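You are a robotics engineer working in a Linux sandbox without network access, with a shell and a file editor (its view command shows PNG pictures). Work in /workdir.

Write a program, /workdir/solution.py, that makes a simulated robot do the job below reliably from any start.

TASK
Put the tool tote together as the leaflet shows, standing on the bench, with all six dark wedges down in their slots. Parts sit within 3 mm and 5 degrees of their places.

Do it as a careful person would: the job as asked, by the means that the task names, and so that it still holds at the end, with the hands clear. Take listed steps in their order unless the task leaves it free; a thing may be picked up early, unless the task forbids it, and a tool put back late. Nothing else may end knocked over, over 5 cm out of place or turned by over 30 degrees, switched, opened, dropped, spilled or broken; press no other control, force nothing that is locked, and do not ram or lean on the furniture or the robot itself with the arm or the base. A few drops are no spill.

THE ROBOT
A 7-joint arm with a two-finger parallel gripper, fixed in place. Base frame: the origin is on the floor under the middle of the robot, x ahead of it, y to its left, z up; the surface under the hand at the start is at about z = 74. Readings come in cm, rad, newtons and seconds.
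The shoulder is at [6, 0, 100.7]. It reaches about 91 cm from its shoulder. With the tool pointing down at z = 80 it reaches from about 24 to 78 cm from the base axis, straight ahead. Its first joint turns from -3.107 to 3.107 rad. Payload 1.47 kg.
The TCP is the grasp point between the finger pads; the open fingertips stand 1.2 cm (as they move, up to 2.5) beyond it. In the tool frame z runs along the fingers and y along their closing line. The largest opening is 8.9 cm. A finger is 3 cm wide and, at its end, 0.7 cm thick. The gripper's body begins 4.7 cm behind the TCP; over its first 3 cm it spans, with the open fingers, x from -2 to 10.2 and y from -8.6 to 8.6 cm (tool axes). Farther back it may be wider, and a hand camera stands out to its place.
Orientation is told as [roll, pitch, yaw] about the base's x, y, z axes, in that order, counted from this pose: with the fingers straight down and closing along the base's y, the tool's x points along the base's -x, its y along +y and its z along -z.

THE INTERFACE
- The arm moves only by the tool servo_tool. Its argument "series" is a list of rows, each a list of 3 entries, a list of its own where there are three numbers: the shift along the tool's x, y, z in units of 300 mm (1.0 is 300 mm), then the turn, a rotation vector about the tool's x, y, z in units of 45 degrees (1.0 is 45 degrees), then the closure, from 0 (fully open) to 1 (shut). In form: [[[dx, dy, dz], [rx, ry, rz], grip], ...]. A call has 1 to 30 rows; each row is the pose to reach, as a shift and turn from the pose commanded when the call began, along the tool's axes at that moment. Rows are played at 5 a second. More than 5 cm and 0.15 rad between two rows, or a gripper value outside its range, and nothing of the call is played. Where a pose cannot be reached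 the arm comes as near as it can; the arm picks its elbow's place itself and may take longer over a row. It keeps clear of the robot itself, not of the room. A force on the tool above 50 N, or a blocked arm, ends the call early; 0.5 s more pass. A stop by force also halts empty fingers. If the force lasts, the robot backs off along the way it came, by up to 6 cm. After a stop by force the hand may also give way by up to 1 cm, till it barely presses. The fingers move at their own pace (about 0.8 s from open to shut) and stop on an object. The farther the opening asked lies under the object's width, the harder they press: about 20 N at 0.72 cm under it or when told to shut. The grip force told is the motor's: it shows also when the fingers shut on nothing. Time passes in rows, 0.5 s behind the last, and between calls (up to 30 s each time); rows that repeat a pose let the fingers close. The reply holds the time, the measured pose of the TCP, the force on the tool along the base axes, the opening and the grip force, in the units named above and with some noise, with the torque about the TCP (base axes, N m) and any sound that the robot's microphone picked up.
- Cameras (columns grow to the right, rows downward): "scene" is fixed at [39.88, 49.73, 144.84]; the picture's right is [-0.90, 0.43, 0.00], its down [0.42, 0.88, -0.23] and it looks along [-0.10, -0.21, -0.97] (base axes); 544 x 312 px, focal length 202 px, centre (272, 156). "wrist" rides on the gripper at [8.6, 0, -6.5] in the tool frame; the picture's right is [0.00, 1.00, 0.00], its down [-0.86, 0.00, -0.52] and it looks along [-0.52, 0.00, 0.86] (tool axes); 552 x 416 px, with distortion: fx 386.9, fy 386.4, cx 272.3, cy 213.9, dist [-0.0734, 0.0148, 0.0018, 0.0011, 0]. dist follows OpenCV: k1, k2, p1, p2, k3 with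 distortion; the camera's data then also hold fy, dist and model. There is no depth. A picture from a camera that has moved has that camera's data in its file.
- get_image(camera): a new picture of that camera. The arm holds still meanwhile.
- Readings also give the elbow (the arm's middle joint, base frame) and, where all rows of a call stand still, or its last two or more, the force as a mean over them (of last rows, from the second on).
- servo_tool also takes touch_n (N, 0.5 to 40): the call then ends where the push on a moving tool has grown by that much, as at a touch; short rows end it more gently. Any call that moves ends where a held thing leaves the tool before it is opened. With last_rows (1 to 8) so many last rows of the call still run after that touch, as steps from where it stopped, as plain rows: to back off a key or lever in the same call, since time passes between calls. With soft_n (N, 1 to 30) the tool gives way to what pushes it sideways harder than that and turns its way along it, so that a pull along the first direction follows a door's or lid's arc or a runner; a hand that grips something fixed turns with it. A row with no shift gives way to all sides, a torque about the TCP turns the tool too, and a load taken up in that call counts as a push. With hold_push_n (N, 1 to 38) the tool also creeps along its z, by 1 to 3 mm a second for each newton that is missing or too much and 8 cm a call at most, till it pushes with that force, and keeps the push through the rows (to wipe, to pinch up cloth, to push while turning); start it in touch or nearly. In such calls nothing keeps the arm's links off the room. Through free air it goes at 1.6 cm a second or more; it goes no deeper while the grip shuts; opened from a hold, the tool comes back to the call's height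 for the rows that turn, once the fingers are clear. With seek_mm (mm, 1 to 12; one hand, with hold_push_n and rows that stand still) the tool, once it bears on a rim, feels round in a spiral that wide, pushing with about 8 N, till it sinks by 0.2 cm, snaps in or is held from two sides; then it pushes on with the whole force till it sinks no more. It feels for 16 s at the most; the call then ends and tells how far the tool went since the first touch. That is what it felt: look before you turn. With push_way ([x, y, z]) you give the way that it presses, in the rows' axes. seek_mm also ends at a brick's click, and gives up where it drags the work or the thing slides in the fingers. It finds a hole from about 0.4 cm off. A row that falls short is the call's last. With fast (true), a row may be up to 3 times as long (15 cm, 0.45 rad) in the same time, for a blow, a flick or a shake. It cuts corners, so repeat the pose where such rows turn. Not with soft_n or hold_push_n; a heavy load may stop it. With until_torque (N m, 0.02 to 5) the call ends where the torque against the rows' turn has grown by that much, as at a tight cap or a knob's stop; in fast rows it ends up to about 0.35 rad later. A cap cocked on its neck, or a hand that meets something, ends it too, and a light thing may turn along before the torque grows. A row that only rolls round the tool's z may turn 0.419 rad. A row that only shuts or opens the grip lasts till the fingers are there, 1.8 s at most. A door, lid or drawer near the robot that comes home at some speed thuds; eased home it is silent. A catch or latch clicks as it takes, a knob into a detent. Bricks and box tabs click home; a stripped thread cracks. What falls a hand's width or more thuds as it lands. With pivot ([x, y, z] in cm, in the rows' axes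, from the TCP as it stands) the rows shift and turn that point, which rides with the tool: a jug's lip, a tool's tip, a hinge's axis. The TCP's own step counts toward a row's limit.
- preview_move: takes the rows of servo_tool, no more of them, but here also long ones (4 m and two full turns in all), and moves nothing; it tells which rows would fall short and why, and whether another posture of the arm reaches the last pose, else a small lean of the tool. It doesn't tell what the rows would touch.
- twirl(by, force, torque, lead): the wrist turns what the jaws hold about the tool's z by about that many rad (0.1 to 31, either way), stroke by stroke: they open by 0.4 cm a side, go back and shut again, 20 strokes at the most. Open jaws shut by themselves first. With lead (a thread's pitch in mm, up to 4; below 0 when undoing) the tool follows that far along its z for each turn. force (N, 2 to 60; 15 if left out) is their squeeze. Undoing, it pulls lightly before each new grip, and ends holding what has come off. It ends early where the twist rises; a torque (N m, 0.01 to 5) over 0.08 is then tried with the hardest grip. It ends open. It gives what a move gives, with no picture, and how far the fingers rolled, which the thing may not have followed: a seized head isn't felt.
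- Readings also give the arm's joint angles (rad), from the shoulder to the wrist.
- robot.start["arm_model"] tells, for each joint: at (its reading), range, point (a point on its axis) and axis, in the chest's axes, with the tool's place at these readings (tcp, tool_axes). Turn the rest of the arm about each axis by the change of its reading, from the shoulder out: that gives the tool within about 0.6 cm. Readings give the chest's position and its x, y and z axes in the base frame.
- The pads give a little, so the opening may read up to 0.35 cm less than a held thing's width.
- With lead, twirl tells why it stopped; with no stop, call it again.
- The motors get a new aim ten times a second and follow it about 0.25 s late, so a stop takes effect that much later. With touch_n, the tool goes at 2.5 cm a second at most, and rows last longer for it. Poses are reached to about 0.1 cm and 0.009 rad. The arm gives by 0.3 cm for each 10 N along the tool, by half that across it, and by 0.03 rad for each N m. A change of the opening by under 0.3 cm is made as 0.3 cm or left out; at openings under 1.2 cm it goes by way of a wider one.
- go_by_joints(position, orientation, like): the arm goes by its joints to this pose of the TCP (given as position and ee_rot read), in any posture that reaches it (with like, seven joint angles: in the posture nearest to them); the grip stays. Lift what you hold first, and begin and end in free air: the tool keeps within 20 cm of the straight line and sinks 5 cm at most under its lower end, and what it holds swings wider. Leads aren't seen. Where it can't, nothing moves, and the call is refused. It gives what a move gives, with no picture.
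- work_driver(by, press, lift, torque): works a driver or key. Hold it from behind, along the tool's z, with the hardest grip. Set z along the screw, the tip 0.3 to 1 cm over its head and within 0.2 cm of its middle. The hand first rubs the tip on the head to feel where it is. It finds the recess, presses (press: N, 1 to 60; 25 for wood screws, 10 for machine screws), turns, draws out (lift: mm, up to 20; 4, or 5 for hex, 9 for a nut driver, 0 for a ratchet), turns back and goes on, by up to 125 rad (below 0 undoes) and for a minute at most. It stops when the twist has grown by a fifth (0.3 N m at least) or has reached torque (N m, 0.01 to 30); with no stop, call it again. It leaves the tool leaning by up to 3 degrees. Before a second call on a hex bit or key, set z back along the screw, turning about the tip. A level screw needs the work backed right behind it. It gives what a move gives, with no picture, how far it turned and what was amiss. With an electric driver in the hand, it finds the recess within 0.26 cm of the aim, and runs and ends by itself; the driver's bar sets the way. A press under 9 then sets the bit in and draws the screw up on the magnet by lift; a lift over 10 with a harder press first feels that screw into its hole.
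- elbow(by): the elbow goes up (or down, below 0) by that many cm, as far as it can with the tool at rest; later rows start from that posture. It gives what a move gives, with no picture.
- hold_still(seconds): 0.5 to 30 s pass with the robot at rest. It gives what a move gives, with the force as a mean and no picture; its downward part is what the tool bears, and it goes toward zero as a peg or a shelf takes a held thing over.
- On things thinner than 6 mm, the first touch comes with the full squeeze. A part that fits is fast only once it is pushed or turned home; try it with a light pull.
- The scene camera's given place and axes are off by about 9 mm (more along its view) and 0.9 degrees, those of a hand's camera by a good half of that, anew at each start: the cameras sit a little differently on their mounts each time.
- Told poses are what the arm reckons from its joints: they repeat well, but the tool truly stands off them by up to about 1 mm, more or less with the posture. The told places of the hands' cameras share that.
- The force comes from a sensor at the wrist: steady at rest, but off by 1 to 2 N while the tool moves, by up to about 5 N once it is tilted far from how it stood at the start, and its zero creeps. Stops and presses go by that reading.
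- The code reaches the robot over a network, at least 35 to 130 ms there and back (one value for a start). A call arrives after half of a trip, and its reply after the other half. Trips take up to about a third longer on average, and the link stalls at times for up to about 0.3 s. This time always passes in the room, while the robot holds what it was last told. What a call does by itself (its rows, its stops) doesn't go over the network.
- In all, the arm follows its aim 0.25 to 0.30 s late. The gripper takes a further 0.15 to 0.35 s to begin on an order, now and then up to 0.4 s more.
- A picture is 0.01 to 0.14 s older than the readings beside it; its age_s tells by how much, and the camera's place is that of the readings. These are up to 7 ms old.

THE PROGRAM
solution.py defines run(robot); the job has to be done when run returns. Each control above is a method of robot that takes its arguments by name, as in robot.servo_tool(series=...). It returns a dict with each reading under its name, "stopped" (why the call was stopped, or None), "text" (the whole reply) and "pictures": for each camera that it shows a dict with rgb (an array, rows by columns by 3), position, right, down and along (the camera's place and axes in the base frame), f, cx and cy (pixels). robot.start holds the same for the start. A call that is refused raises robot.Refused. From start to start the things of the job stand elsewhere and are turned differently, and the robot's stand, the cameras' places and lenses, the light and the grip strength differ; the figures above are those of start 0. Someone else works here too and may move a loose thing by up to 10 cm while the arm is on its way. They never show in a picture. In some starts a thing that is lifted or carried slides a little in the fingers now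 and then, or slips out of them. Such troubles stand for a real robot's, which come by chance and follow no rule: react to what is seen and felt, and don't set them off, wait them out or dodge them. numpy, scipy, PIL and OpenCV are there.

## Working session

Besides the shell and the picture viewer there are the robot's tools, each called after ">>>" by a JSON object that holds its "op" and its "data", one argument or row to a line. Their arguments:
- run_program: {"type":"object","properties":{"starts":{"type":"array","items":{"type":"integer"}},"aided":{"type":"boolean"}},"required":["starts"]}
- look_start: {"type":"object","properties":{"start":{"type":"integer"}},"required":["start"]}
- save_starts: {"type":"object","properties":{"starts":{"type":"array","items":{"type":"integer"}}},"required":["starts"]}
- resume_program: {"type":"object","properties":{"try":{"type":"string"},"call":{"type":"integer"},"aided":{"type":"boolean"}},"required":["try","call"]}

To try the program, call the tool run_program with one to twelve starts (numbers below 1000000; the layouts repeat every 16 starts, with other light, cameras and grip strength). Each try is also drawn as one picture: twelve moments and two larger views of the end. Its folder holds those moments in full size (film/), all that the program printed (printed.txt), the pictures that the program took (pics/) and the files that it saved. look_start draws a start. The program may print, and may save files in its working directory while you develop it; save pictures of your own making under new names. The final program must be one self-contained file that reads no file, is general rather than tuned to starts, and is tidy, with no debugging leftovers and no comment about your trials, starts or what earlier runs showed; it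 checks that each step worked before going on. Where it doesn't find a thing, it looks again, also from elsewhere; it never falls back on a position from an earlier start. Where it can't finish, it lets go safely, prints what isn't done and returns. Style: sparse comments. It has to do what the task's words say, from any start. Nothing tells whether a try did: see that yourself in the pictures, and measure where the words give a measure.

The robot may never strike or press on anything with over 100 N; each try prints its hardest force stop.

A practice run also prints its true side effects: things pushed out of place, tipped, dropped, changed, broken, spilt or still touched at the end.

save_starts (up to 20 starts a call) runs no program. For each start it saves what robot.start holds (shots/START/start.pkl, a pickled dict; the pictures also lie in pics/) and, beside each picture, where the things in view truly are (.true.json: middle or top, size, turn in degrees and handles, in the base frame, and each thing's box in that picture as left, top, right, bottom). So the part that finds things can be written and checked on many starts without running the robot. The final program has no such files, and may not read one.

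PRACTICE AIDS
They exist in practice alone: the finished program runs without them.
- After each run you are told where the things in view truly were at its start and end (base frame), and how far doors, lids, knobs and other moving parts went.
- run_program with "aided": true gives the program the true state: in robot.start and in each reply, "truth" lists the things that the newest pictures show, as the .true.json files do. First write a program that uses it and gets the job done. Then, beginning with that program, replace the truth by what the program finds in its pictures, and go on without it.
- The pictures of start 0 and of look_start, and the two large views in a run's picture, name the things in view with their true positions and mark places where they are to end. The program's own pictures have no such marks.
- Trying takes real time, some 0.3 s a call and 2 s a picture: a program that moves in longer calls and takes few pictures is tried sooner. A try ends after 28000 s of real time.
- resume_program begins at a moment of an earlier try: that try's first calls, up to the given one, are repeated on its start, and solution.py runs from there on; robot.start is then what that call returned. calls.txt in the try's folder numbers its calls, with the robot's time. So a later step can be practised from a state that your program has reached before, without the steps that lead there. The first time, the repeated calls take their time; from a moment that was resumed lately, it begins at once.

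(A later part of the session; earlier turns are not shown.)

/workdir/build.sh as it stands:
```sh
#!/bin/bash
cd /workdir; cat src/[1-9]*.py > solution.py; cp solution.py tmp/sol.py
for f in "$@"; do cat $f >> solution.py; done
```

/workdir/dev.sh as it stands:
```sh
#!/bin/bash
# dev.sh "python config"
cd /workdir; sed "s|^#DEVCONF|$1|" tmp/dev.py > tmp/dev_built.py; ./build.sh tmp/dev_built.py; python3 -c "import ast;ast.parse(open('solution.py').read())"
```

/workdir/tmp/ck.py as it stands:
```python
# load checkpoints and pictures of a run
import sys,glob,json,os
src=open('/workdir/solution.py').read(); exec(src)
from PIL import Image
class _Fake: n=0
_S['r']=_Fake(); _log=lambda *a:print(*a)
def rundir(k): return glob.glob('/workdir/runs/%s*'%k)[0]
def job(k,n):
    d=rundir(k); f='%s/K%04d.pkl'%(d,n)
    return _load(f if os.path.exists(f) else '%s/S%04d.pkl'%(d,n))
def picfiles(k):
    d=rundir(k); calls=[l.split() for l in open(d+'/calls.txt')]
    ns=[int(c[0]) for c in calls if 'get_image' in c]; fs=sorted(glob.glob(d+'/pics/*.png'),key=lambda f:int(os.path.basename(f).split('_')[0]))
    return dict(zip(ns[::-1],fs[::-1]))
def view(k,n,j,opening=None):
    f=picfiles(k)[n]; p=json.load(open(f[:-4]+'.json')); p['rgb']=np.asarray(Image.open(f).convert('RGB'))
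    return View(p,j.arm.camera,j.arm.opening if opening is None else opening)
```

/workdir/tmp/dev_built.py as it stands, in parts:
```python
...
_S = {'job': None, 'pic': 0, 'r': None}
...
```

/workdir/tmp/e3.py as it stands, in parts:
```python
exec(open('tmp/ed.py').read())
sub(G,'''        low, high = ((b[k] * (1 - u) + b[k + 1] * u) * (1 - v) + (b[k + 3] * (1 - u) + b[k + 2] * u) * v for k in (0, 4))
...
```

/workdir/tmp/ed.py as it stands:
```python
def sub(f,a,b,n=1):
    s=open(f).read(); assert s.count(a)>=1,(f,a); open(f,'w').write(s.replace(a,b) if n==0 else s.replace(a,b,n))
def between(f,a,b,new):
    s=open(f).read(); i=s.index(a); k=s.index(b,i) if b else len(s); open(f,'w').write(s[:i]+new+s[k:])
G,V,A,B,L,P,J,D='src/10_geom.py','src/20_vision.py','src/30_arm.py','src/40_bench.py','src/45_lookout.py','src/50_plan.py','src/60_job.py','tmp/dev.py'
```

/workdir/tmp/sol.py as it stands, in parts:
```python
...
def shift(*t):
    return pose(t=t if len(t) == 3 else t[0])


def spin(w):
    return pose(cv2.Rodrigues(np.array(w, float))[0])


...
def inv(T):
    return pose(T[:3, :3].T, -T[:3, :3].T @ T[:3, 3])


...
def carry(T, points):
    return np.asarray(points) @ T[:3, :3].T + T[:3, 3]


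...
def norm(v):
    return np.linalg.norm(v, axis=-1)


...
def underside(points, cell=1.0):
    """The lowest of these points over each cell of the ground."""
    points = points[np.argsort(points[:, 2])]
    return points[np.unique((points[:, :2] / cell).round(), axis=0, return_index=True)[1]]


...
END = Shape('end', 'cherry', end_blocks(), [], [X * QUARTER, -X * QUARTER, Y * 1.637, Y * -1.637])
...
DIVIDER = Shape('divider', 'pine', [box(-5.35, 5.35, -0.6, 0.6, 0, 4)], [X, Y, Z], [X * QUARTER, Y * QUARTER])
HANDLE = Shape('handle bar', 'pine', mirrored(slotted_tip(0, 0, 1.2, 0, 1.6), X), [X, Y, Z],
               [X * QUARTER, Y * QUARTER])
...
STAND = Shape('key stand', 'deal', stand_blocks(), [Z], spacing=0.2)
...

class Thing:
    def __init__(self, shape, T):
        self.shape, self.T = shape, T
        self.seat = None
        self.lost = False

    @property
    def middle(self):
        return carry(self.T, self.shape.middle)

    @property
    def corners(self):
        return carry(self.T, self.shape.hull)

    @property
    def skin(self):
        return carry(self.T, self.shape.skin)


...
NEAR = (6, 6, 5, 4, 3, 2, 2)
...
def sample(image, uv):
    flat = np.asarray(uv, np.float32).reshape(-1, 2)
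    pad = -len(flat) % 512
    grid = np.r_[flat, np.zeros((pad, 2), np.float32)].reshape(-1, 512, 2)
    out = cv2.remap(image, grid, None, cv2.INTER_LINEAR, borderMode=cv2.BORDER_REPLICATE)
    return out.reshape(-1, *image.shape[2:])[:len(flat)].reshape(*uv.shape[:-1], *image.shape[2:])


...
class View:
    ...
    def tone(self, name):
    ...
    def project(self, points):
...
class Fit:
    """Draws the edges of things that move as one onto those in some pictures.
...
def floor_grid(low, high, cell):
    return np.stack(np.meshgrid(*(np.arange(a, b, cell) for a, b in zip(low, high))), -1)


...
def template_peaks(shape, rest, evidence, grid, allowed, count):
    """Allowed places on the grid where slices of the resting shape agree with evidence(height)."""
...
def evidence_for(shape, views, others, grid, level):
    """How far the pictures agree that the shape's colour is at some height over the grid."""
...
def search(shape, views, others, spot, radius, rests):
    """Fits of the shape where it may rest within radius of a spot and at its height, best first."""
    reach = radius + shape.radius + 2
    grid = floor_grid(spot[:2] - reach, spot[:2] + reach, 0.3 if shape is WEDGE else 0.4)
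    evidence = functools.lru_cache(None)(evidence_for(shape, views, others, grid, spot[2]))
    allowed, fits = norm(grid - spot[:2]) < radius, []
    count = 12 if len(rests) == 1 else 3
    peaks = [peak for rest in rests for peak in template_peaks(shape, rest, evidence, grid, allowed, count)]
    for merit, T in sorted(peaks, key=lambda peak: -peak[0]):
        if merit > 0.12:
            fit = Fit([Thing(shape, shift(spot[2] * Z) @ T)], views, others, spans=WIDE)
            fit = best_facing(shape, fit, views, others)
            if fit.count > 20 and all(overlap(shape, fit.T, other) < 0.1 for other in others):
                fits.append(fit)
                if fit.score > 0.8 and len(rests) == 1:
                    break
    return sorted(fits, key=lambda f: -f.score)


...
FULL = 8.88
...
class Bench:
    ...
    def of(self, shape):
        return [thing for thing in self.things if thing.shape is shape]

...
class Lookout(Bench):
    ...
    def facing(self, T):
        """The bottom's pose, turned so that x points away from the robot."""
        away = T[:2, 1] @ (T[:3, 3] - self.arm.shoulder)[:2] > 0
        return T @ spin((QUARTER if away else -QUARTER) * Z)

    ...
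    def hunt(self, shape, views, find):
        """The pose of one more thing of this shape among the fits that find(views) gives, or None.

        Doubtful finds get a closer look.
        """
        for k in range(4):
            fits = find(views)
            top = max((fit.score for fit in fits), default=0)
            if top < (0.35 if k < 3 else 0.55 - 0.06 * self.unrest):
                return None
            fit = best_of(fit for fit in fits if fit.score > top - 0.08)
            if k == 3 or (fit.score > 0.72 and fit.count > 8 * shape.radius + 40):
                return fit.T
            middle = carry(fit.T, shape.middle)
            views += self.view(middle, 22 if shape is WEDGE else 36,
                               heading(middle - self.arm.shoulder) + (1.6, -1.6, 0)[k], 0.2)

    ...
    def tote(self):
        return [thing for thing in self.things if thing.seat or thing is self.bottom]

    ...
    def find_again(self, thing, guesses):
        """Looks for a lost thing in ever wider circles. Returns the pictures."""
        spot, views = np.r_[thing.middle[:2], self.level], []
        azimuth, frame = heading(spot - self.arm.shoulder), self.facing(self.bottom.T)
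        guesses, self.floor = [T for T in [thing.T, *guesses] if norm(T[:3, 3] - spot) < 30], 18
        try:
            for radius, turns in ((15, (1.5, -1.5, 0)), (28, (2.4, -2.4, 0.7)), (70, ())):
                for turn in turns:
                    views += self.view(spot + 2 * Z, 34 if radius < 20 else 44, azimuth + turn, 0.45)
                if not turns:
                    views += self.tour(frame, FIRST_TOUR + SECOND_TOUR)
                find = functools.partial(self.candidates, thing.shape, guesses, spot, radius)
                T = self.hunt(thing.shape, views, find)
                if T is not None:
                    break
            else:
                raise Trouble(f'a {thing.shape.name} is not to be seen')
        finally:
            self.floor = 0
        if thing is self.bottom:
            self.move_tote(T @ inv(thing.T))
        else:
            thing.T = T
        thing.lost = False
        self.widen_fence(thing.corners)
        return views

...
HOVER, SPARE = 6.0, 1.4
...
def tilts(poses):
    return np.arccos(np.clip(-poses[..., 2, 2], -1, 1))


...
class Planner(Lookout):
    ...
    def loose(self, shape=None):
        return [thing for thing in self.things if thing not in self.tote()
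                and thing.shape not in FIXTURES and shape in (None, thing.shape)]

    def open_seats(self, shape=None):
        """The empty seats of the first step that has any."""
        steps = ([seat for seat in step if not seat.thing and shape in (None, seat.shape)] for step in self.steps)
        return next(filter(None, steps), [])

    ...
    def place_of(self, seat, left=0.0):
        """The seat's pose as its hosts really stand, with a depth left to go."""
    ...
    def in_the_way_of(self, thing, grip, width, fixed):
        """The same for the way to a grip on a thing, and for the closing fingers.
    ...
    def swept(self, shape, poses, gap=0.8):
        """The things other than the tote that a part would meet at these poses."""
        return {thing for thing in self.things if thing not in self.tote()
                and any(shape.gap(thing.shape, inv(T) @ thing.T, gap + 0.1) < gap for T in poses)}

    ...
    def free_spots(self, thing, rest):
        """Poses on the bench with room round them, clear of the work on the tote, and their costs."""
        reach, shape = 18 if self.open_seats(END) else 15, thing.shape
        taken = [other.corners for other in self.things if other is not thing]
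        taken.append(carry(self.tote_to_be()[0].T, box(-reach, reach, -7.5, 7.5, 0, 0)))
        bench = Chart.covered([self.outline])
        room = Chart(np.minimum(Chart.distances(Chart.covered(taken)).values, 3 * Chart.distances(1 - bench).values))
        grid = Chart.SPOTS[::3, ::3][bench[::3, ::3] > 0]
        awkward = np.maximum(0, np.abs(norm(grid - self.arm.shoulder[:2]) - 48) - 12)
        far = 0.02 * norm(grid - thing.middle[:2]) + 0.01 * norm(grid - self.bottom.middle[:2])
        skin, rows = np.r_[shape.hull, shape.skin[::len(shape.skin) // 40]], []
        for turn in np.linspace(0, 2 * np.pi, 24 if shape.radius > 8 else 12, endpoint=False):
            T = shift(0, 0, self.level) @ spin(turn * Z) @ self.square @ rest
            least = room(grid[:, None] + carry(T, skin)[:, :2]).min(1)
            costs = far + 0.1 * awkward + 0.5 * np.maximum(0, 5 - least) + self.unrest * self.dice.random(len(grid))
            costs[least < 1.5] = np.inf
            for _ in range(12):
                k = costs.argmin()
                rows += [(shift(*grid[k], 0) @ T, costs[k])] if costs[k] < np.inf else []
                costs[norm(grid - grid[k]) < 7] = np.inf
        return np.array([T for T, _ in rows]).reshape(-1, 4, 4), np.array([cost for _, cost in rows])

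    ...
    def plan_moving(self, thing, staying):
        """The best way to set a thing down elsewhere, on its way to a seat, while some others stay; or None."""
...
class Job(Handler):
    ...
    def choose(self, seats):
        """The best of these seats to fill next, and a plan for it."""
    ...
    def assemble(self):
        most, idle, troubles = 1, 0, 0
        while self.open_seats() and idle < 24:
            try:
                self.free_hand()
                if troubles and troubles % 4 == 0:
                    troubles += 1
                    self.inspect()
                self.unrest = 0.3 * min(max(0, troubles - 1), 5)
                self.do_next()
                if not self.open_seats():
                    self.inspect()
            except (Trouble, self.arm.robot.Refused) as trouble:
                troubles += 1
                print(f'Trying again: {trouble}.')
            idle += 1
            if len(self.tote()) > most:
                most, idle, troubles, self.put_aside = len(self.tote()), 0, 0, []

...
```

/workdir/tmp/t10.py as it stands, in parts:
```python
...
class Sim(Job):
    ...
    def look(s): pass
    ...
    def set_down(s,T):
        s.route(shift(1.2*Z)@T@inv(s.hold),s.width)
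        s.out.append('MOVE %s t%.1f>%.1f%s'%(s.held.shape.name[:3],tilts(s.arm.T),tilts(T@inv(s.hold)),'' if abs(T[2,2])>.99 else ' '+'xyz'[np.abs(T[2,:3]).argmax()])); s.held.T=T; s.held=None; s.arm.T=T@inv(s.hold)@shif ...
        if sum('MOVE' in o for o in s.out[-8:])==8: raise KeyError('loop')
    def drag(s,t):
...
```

View /workdir/runs/030_start266/film.png

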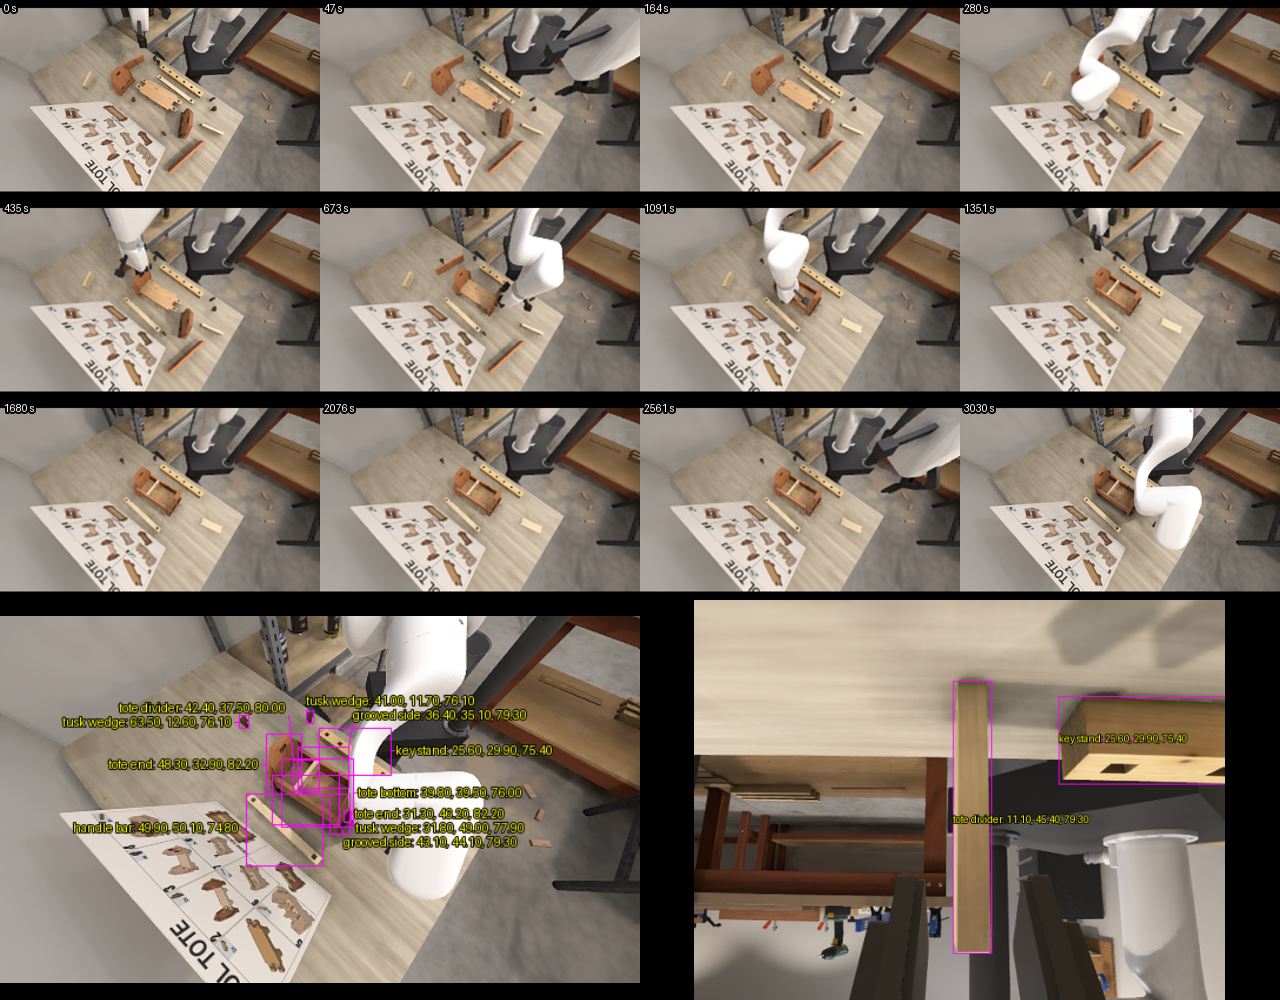

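```bash
cd /workdir; export OMP_NUM_THREADS=1; cat > tmp/t21.py <<'EOF'
exec(open('tmp/ck.py').read())
_log=lambda *a:0
R='030_start266'
j=job(R,72); _S['job']=j
pf=picfiles(R)
ns=[n for n in sorted(pf) if n<=72 and 'wrist' in pf[n]]
views=[view(R,n,j,FULL) for n in ns]
T=shift(13.6,60.6,j.level)@spin(np.radians(-28)*Z)
tiles=[]
for n,v in zip(ns,views):
    uv,fr=v.project(carry(T,DIVIDER.middle))
    if fr:
        f=Fit([Thing(DIVIDER,T)],[v],j.things)
        c=uv.round().astype(int); 
        def crop(a): return cv2.resize(cv2.getRectSubPix(np.float32(a),(140,140),tuple(map(float,uv))),None,fx=1.6,fy=1.6)
        t=v.tone('pine')
        top=carry(T,[0,0,4]); 
        print(n,round(f.score,2),f.count,(sample(v.colour,v.project(top[None])[0])-v.camera.bench).round(3),sample(v.image,v.project(top[None])[0]).round(),sample(t,v.project(top[None])[0]).round(2))
        tiles.append(np.vstack([crop(v.image),crop(np.dstack([t]*3)*255)]))
cv2.imwrite('tmp/v.png',np.hstack(tiles[:8])[...,::-1].clip(0,255).astype(np.uint8))
f=Fit([Thing(DIVIDER,T)],views,j.things); print('all',f.score,f.count, j.arm.camera.bench)
frame=j.facing(j.bottom.T); spot=carry(frame,(0,-5,0))
for vs in views[:11],views[:15],views:
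    print([(round(f.score,2),f.count,carry(f.T,DIVIDER.middle).round(1).tolist()) for f in search(DIVIDER,vs,j.things,spot,62,DIVIDER.rests[:1])])
    reach=62+DIVIDER.radius+2; grid=floor_grid(spot[:2]-reach,spot[:2]+reach,0.4)
    ev=functools.lru_cache(None)(evidence_for(DIVIDER,vs,j.things,grid,spot[2]))
    print('  peaks',[(round(float(m),2),T_[:2,3].round().tolist()) for m,T_ in template_peaks(DIVIDER,DIVIDER.rests[0],ev,grid,norm(grid-spot[:2])<62,12)])
EOF
python3 tmp/t21.py
```

```text
20 0.0 0 [[ 0.308  0.238 -0.317]] [[225. 152. 104.]] [0.01]
23 0.7 46 [[-0.078 -0.097  0.202]] [[255. 255. 247.]] [0.51]
25 0.5 25 [[-0.078 -0.13   0.201]] [[255. 255. 255.]] [0.49]
27 0.32 35 [[-0.078 -0.129  0.202]] [[255. 255. 255.]] [0.49]
29 0.39 28 [[-0.079 -0.123  0.202]] [[254. 255. 254.]] [0.53]
42 0.66 39 [[-0.079 -0.13   0.201]] [[254. 255. 255.]] [0.49]
67 0.68 35 [[-0.077 -0.127  0.201]] [[254. 254. 253.]] [0.5]
69 0.62 40 [[-0.078 -0.129  0.201]] [[255. 255. 255.]] [0.49]
all 0.6619340408234128 250 [0.07805942 0.1292468  5.3538    ]
[(np.float64(0.65), np.int64(162), [13.7, 60.5, 75.9]), (np.float64(0.34), np.int64(40), [18.8, 12.1, 75.9]), (np.float64(0.29), np.int64(38), [42.6, -6.9, 75.9]), (np.float64(0.22), np.int64(22), [46.0, -11.0, 75.9]), (np.float64(0.21), np.int64(26), [48.8, -14.2, 75.9]), (np.float64(0.18), np.int64(28), [49.0, -12.7, 75.9]), (np.float64(0.13), np.int64(38), [49.1, -11.3, 75.9]), (np.float64(0.12), np.int64(26), [19.9, 5.0, 75.9]), (np.float64(0.09), np.int64(48), [41.0, -3.0, 75.9]), (np.float64(0.08), np.int64(85), [43.9, -0.0, 75.9]), (np.float64(0.08), np.int64(85), [43.5, -0.2, 75.9]), (np.float64(0.06), np.int64(28), [46.8, -15.4, 75.9])]
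  peaks [(0.37, [49.0, -11.0]), (0.36, [47.0, -13.0]), (0.35, [43.0, -2.0]), (0.35, [43.0, -6.0]), (0.34, [47.0, -10.0]), (0.33, [49.0, -8.0]), (0.33, [41.0, -4.0]), (0.33, [21.0, 8.0]), (0.33, [46.0, -14.0]), (0.33, [14.0, 60.0]), (0.32, [43.0, -0.0]), (0.32, [22.0, 10.0])]
[(np.float64(0.21), np.int64(26), [48.8, -14.2, 75.9]), (np.float64(0.16), np.int64(29), [49.1, -12.4, 75.9]), (np.float64(0.1), np.int64(64), [31.8, 1.5, 75.9]), (np.float64(0.09), np.int64(31), [25.9, -4.2, 75.9]), (np.float64(0.09), np.int64(50), [29.6, -0.6, 75.9]), (np.float64(0.09), np.int64(54), [29.6, -0.5, 75.9]), (np.float64(0.08), np.int64(52), [29.5, -0.6, 75.9]), (np.float64(0.07), np.int64(40), [32.8, -2.6, 75.9]), (np.float64(0.03), np.int64(42), [30.1, -5.0, 75.9]), (np.float64(0.02), np.int64(37), [33.1, -2.6, 75.9])]
  peaks [(0.4, [31.0, 0.0]), (0.4, [27.0, -9.0]), (0.39, [30.0, -7.0]), (0.38, [31.0, -2.0]), (0.38, [31.0, -9.0]), (0.37, [49.0, -11.0]), (0.37, [31.0, -5.0]), (0.37, [29.0, -5.0]), (0.36, [33.0, 2.0]), (0.36, [47.0, -13.0]), (0.35, [33.0, -2.0]), (0.35, [29.0, -3.0])]
[(np.float64(0.28), np.int64(114), [48.3, -17.8, 75.9]), (np.float64(0.28), np.int64(114), [48.3, -17.8, 75.9]), (np.float64(0.28), np.int64(114), [48.3, -17.8, 75.9]), (np.float64(0.28), np.int64(97), [58.5, -20.3, 75.9]), (np.float64(0.24), np.int64(129), [48.3, -17.8, 75.9]), (np.float64(0.24), np.int64(129), [48.3, -17.8, 75.9]), (np.float64(0.24), np.int64(124), [44.8, -14.8, 75.9]), (np.float64(0.24), np.int64(124), [44.9, -15.0, 75.9]), (np.float64(0.1), np.int64(100), [43.2, -20.5, 75.9]), (np.float64(0.1), np.int64(105), [43.3, -19.6, 75.9]), (np.float64(0.05), np.int64(102), [41.4, -17.0, 75.9]), (np.float64(0.02), np.int64(83), [38.1, -20.5, 75.9])]
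  peaks [(0.46, [43.0, -20.0]), (0.45, [61.0, -23.0]), (0.45, [48.0, -16.0]), (0.44, [43.0, -22.0]), (0.44, [44.0, -17.0]), (0.43, [45.0, -15.0]), (0.42, [48.0, -18.0]), (0.42, [49.0, -13.0]), (0.41, [42.0, -18.0]), (0.41, [47.0, -20.0]), (0.41, [40.0, -20.0]), (0.41, [46.0, -19.0])]
```

View /workdir/tmp/v.png

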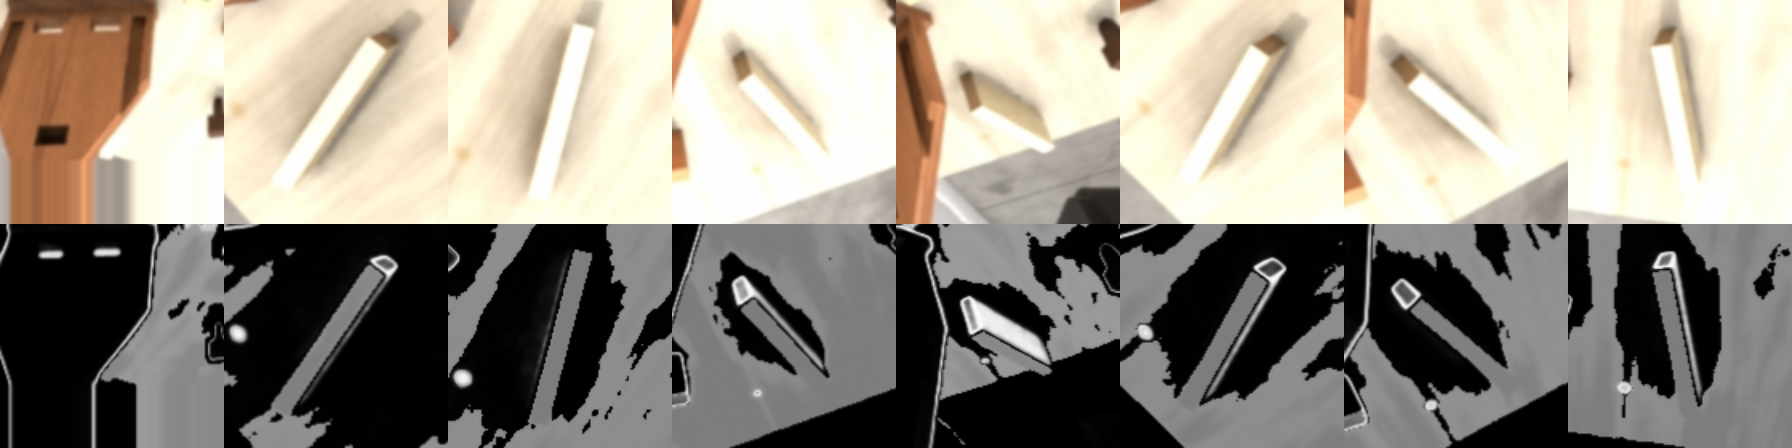

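```bash
cd /workdir; export OMP_NUM_THREADS=1; cat > tmp/e4.py <<'EOF'
exec(open('tmp/ed.py').read())
sub(V,'''    allowed, fits = norm(grid - spot[:2]) < radius, []
    count = 12 if len(rests) == 1 else 3
''','''    allowed, fits = norm(grid - spot[:2]) < radius, []
    for stand in (other.T[:2] for other in others if other.shape is STAND):  # the bench ends just before it
        allowed &= (grid - stand[:, 3]) @ stand[:, 1] * np.sign(stand[:, 1] @ stand[:, 3]) > -10
    count = 20 if len(rests) == 1 else 3 if radius < 30 else 8
''')
sub(L,'''        for k in range(4):
            fits = find(views)
            top =''','''        fits = []
        for k in range(4):
            fits = find(views) + [Fit([Thing(shape, fit.T)], views, [t for t in self.things if not t.lost], spans=NEAR)
                                  for fit in fits]
            top =''')
sub(L,'''                return fit.T
            middle = carry(fit.T, shape.middle)
''','''                return fit.T
            middle, fits = carry(fit.T, shape.middle), [fit]
''')
EOF
python3 tmp/e4.py; ./dev.sh "MAX_TROUBLE=12"; cat > tmp/t21.py <<'EOF'
exec(open('tmp/ck.py').read())
import time
_log=lambda *a:0
R='030_start266'
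def show(fs): return [(round(float(f.score),2),int(f.count),carry(f.T,DIVIDER.middle).round(1).tolist(),f.T[2,:3].round().tolist()) for f in fs[:3]]
j=job(R,72); _S['job']=j
pf=picfiles(R)
views=[view(R,n,j,FULL) for n in sorted(pf) if n<=72 and 'wrist' in pf[n]]
frame=j.facing(j.bottom.T); spot=carry(frame,(0,-5,0))
for vs in views[:11],views[:15],views:
    t0=time.time(); print(show(search(DIVIDER,vs,j.things,spot,62,DIVIDER.rests[:1])),round(time.time()-t0,1))
j=job(R,679); _S['job']=j
ns=[n for n in sorted(pf) if 620<n<=679]; print(ns)
views=[view(R,n,j,FULL) for n in ns]
for vs in views[:20],views:
  for rests in DIVIDER.rests[:1],DIVIDER.rests:
    t0=time.time(); print(show(search(DIVIDER,vs,j.things,spot,62,rests)),round(time.time()-t0,1))
k=job(R,1289); T=[t for t in k.loose(DIVIDER)][0].T
f=Fit([Thing(DIVIDER,T)],views,j.things); print('true',f.score,f.count)
tiles=[]
for n,v in zip(ns,views):
    uv,fr=v.project(carry(T,DIVIDER.middle))
    if fr:
        def crop(a): return cv2.resize(cv2.getRectSubPix(np.float32(a),(140,140),tuple(map(float,uv))),None,fx=1.4,fy=1.4)
        f=Fit([Thing(DIVIDER,T)],[v],j.things); print(n,round(f.score,2),f.count)
        tiles.append(np.vstack([crop(v.image),crop(np.dstack([v.tone('pine')]*3)*255)]))
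cv2.imwrite('tmp/v.png',np.hstack(tiles[:8])[...,::-1].clip(0,255).astype(np.uint8))
EOF
python3 tmp/t21.py
```

```text
[(0.65, 162, [13.7, 60.5, 75.9], [0.0, -0.0, 1.0]), (0.65, 162, [13.7, 60.5, 75.9], [0.0, -0.0, 1.0]), (0.65, 162, [13.7, 60.5, 75.9], [0.0, -0.0, 1.0])] 2.5
[(0.68, 195, [13.7, 60.6, 75.9], [0.0, -0.0, 1.0]), (0.68, 195, [13.7, 60.6, 75.9], [0.0, -0.0, 1.0]), (0.67, 200, [13.7, 60.6, 75.9], [0.0, -0.0, 1.0])] 2.2
[(0.69, 269, [13.7, 60.6, 75.9], [0.0, 0.0, 1.0]), (0.68, 269, [13.7, 60.6, 75.9], [0.0, 0.0, 1.0]), (0.68, 269, [13.7, 60.6, 75.9], [0.0, 0.0, 1.0])] 3.5
[623, 628, 631, 633, 636, 639, 641, 644, 647, 651, 654, 656, 658, 660, 662, 665, 667, 670, 673, 675, 679]
[(0.41, 40, [57.4, -17.3, 75.9], [0.0, -0.0, 1.0]), (0.4, 48, [57.8, -17.2, 75.9], [0.0, -0.0, 1.0]), (0.36, 47, [57.8, -17.3, 75.9], [0.0, -0.0, 1.0])] 3.6
[(0.68, 253, [12.6, 58.7, 74.5], [0.0, 1.0, 0.0]), (0.68, 253, [12.6, 58.7, 74.5], [-0.0, 1.0, 0.0]), (0.67, 141, [-1.5, 51.9, 74.5], [-0.0, 1.0, -0.0])] 2.8
[(0.34, 95, [58.0, -18.1, 75.9], [0.0, 0.0, 1.0]), (0.33, 95, [58.2, -18.6, 75.9], [0.0, 0.0, 1.0]), (0.31, 92, [58.4, -19.1, 75.9], [-0.0, -0.0, 1.0])] 2.0
[(0.68, 253, [12.6, 58.7, 74.5], [0.0, 1.0, 0.0]), (0.68, 253, [12.6, 58.7, 74.5], [-0.0, 1.0, 0.0]), (0.67, 141, [-1.5, 51.9, 74.5], [-0.0, 1.0, -0.0])] 2.9
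true 0.6823770077348091 254
631 0.72 28
633 0.8 41
647 0.61 41
665 0.0 0
667 0.73 40
670 0.29 39
673 0.74 40
675 0.21 20
```

View /workdir/tmp/v.png

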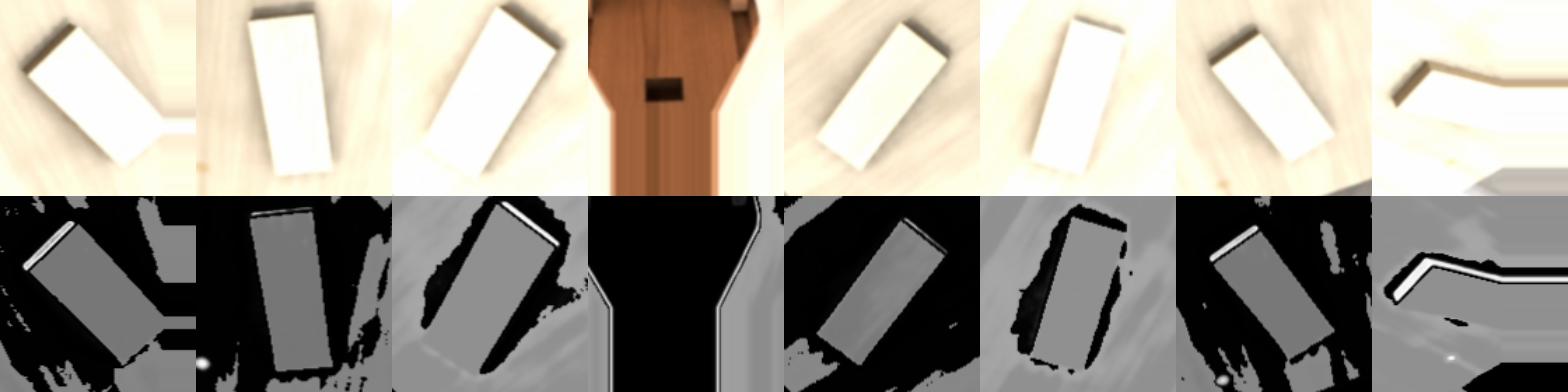

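```bash
cd /workdir; export OMP_NUM_THREADS=1; cat tmp/draw.py; cat > tmp/t22.py <<'EOF'
exec(open('tmp/ck.py').read())
_log=lambda *a:0
R='030_start257'
j=job(R,202); _S['job']=j
seat,plan=j.choose(j.open_seats())
print(plan.thing.middle.round(1),[b.shape.name for b in plan.blockers],plan.cost,tilts(plan.thing.T@plan.twin@plan.G))
bar=j.of(HANDLE)[0]
print('here',j.in_the_way_of(plan.thing,plan.thing.T@plan.twin@plan.G,plan.width,[plan.thing,*j.tote()]))
print('swept',j.swept(END,[j.place_of(seat,d) for d in np.linspace(0,6.4,12)]))
print('bar in bottom frame',carry(inv(j.bottom.T),bar.corners).round(1).tolist())
print('end in bottom frame',carry(inv(j.bottom.T),plan.thing.middle).round(1).tolist())
EOF
python3 tmp/t22.py
```

```text
def plot(j,extra=(),fn='/workdir/tmp/v.png',sc=7):
    im=np.full((130*sc//1-20*sc,110*sc,3),255,np.uint8)
    def px(p): p=np.asarray(p); return np.c_[(90-p[:,1])*sc*110/130,(95-p[:,0])*sc*110/130].astype(np.int32)
    cv2.polylines(im,[cv2.convexHull(px(j.outline))],True,(200,200,200))
    for t in j.things:
        for b in t.shape.blocks: cv2.fillConvexPoly(im,cv2.convexHull(px(carry(t.T,b))),(0,0,255) if t.lost else (200,160,0) if t in j.tote() else (60,120,180))
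    for pts,c in extra: cv2.polylines(im,[cv2.convexHull(px(pts))],True,c)
    cv2.circle(im,tuple(px([j.arm.shoulder])[0].tolist()),4,(0,0,0),-1); cv2.imwrite(fn,im[:620])
[65.   0.6 82.1] ['handle bar'] 1.0463638406172373 0.00010863582300369595
here set()
swept {<__main__.Thing object at 0x7f67be6e48d0>}
bar in bottom frame [[-3.4, -21.4, 0.0], [-2.0, -19.5, 0.0], [-3.4, -21.4, 1.6], [-2.0, -19.5, 1.6], [-26.4, -5.4, -0.0], [-25.0, -3.5, -0.0], [-26.4, -5.4, 1.6], [-25.0, -3.5, 1.6]]
end in bottom frame [-31.3, 10.3, 8.2]
```

```bash
cd /workdir; export OMP_NUM_THREADS=1; cat > tmp/e5.py <<'EOF'
exec(open('tmp/ed.py').read())
sub(G,'''class Thing:
    def __init__(self, shape, T):
        self.shape, self.T = shape, T
        self.seat = None
        self.lost = False
''','''class Thing:
    seat, lost = None, False
    stops = ()  # the spots where it has been set down

    def __init__(self, shape, T):
        self.shape, self.T = shape, T
''')
sub(P,"reach, shape = 18 if","reach, shape = 19 if")
sub(P,'''        skin, rows = np.r_[shape.hull, shape.skin[::len(shape.skin) // 40]], []
''','''        far += sum(3 * (norm(grid - stop) < 6) for stop in thing.stops)
        skin, rows = np.r_[shape.hull, carry(inv(rest), underside(carry(rest, shape.skin), 1.2))], []
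''')
sub(J,'''        thing.T = T
        self.look()
''','''        thing.T = T
        thing.stops += (thing.middle[:2],)
        self.look()
''')
sub(J,"self.unrest = 0.3 * min(max(0, troubles - 1), 5)","self.unrest = 0.3 * min(max(0, troubles - 1, idle - 10), 5)")
sub('tmp/t10.py',"s.held.T=T; s.held=None; s.arm.T=T@inv(s.hold)@shift(0,0,-HOVER)\n        if sum('MOVE'","s.held.T=T; s.held.stops+=(s.held.middle[:2],); s.held=None; s.arm.T=T@inv(s.hold)@shift(0,0,-HOVER)\n        if sum('MOVE'")
EOF
python3 tmp/e5.py; ./dev.sh "MAX_TROUBLE=12"; cat >> tmp/t22.py <<'EOF'
p=j.plan_moving(bar,[plan.thing]); print(p.goal[:3,3],p.cost); bar.T=p.goal
seat,plan=j.choose(j.open_seats()); print([b.shape.name for b in plan.blockers])
EOF
python3 tmp/t22.py | tail -2; ./build.sh; (python3 tmp/t10.py 0 1 2 3 4 5 6 7 > tmp/o1.txt 2>&1 &) ; python3 tmp/t10.py 8 9 10 11 12 13 14 15 > tmp/o2.txt 2>&1; sleep 20; cat tmp/o1.txt tmp/o2.txt | sed 's/; wed; wed; wed; wed/ W4/; s/han 2.6; push t0.0; wed; wed/OK/; s/t0.0>0.0//g' | cut -c1-200; cat tmp/t11.py
```

```text
[77.         20.         73.92382373] 30.456141345106296
[]
0 26 MOVE div ; MOVE han ; end; end t0.3 W4; sid; sid; div; div; han 21.0; han 4.6; OK
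1 22 MOVE end t0.3>0.3; MOVE wed t0.1>0.1; MOVE wed ; MOVE wed t0.3>0.3; end; MOVE han ; end W4; sid; sid; div; MOVE div t0.3>0.3; div; han 20.9; han 4.6; OK
2 13 SLIDE [0. 0.] 0.20; MOVE han ; end; MOVE wed ; end W4; sid; MOVE sid t0.3>0.3; sid; div; MOVE div ; div; han 20.9; han 7.4; han 4.6; OK
3 8 MOVE div ; MOVE han t0.2>0.0; end; MOVE wed ; MOVE wed ; end W4; sid; sid; div; div; han 21.0; han 7.4; han 4.6; OK
4 9 SLIDE [ 1.5 -1.5] 0.00; MOVE han ; MOVE wed ; MOVE wed ; MOVE wed ; end; end W4; sid; sid; div; div; han 21.0; han 4.6; OK
5 9 MOVE han ; MOVE wed ; MOVE wed ; MOVE wed ; end; MOVE wed ; end W4; sid; sid; div; div; han 20.9; han 4.6; OK
6 11 MOVE div ; MOVE han ; MOVE wed t0.3>0.3; MOVE wed ; end; MOVE wed ; end W4; sid; sid; div; MOVE div t0.3>0.3; div; han 20.9; han 4.6; OK
7 10 MOVE sid ; MOVE div ; MOVE wed ; MOVE wed ; end; end t0.3 W4; sid; MOVE sid t0.3>0.3; sid; div; div; han 20.9; han 4.6; OK
8 23 MOVE end ; SLIDE [0. 0.] 0.30; MOVE han ; end; end t0.3 W4; sid; sid; div; div; han 20.9; han 7.4; han 4.6; OK
9 8 SLIDE [0. 0.] -0.20; MOVE han ; end; MOVE div t0.3>0.3; end W4; sid; sid; div; div; han 20.9; han 4.6; OK
10 11 MOVE han ; MOVE wed ; MOVE wed ; end; end W4; sid; MOVE sid t0.3>0.3; sid; div; MOVE div t0.5>0.3; div; han 20.9; han 4.6; OK
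11 10 MOVE han ; MOVE wed ; MOVE wed ; MOVE wed ; end; end W4; sid; sid; div; MOVE div t0.3>0.3; div; han 20.9; han 4.6; OK
12 6 MOVE han ; end; end W4; sid; sid; div; div; han 20.9; han 4.6; OK
13 10 MOVE han ; MOVE wed ; MOVE wed ; MOVE wed t0.1>0.1; end; end W4; sid; sid; div; MOVE div t0.3>0.3; div; han 20.9; han 4.6; OK
14 15 MOVE han ; MOVE wed t0.5>0.3; MOVE wed ; MOVE wed ; end; end W4; sid; sid; div; div; han 20.9; han 4.6; OK
15 10 MOVE han ; MOVE wed ; end; end W4; sid; sid; MOVE div t0.5>0.3; div; MOVE div t0.3>0.3; div; han 20.9; han 4.6; OK
# offline: a part lands on a random face near its way to the tote
from t10 import *
import copy
class Done(Exception): pass
def trial(k,step,seed):
    rng=np.random.default_rng(seed); j=make(k); ins=j.insert; st={}
    def insert(seat,until):
        if seat.step==step and 't' not in st:
            t=st['t']=j.held; j.held=None; j.out.clear(); sh=t.shape; a,b=t.middle,j.place_of(seat)[:3,3]
            r=rng.integers(1,len(sh.rests)-(sh in (SIDE,DIVIDER,HANDLE)))
            for _ in range(500):
                p=a+(b-a)*rng.random()**.6+rng.normal(0,4,3); T=shift(p[0],p[1],j.level)@spin(rng.random()*6.28*Z)@sh.rests[r]
                if all(o is t or sh.gap(o.shape,inv(T)@o.T,1)>0.05 for o in j.things): break
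            else: raise KeyError
            t.T=T; j.widen_fence(t.corners); j.arm.T=j.approach(seat)@inv(j.hold)@shift(0,0,-8)
            st['d']='%s r%d gap %.1f dist %.0f'%(sh.name,r,min(sh.gap(o.shape,inv(T)@o.T,9) for o in j.tote()),norm((t.middle-j.arm.shoulder)[:2])); return
        if 't' in st and j.held is st['t']: raise Done
        ins(seat,until)
    j.insert=insert; t0=time.time(); res='FAIL'
    try: j.assemble()
    except Done: res='ok'
    except (Trouble,KeyError) as e: pass
    print(k,seed,st.get('d'),res,round(time.time()-t0),'; '.join(o for o in j.out if o[0] in 'M!')[:150],flush=True)
if __name__=='__main__':
    for s in range(int(sys.argv[1]),int(sys.argv[2])): trial(s*7%16,[0,1,2,3,4,5,1][s%7],s)
```

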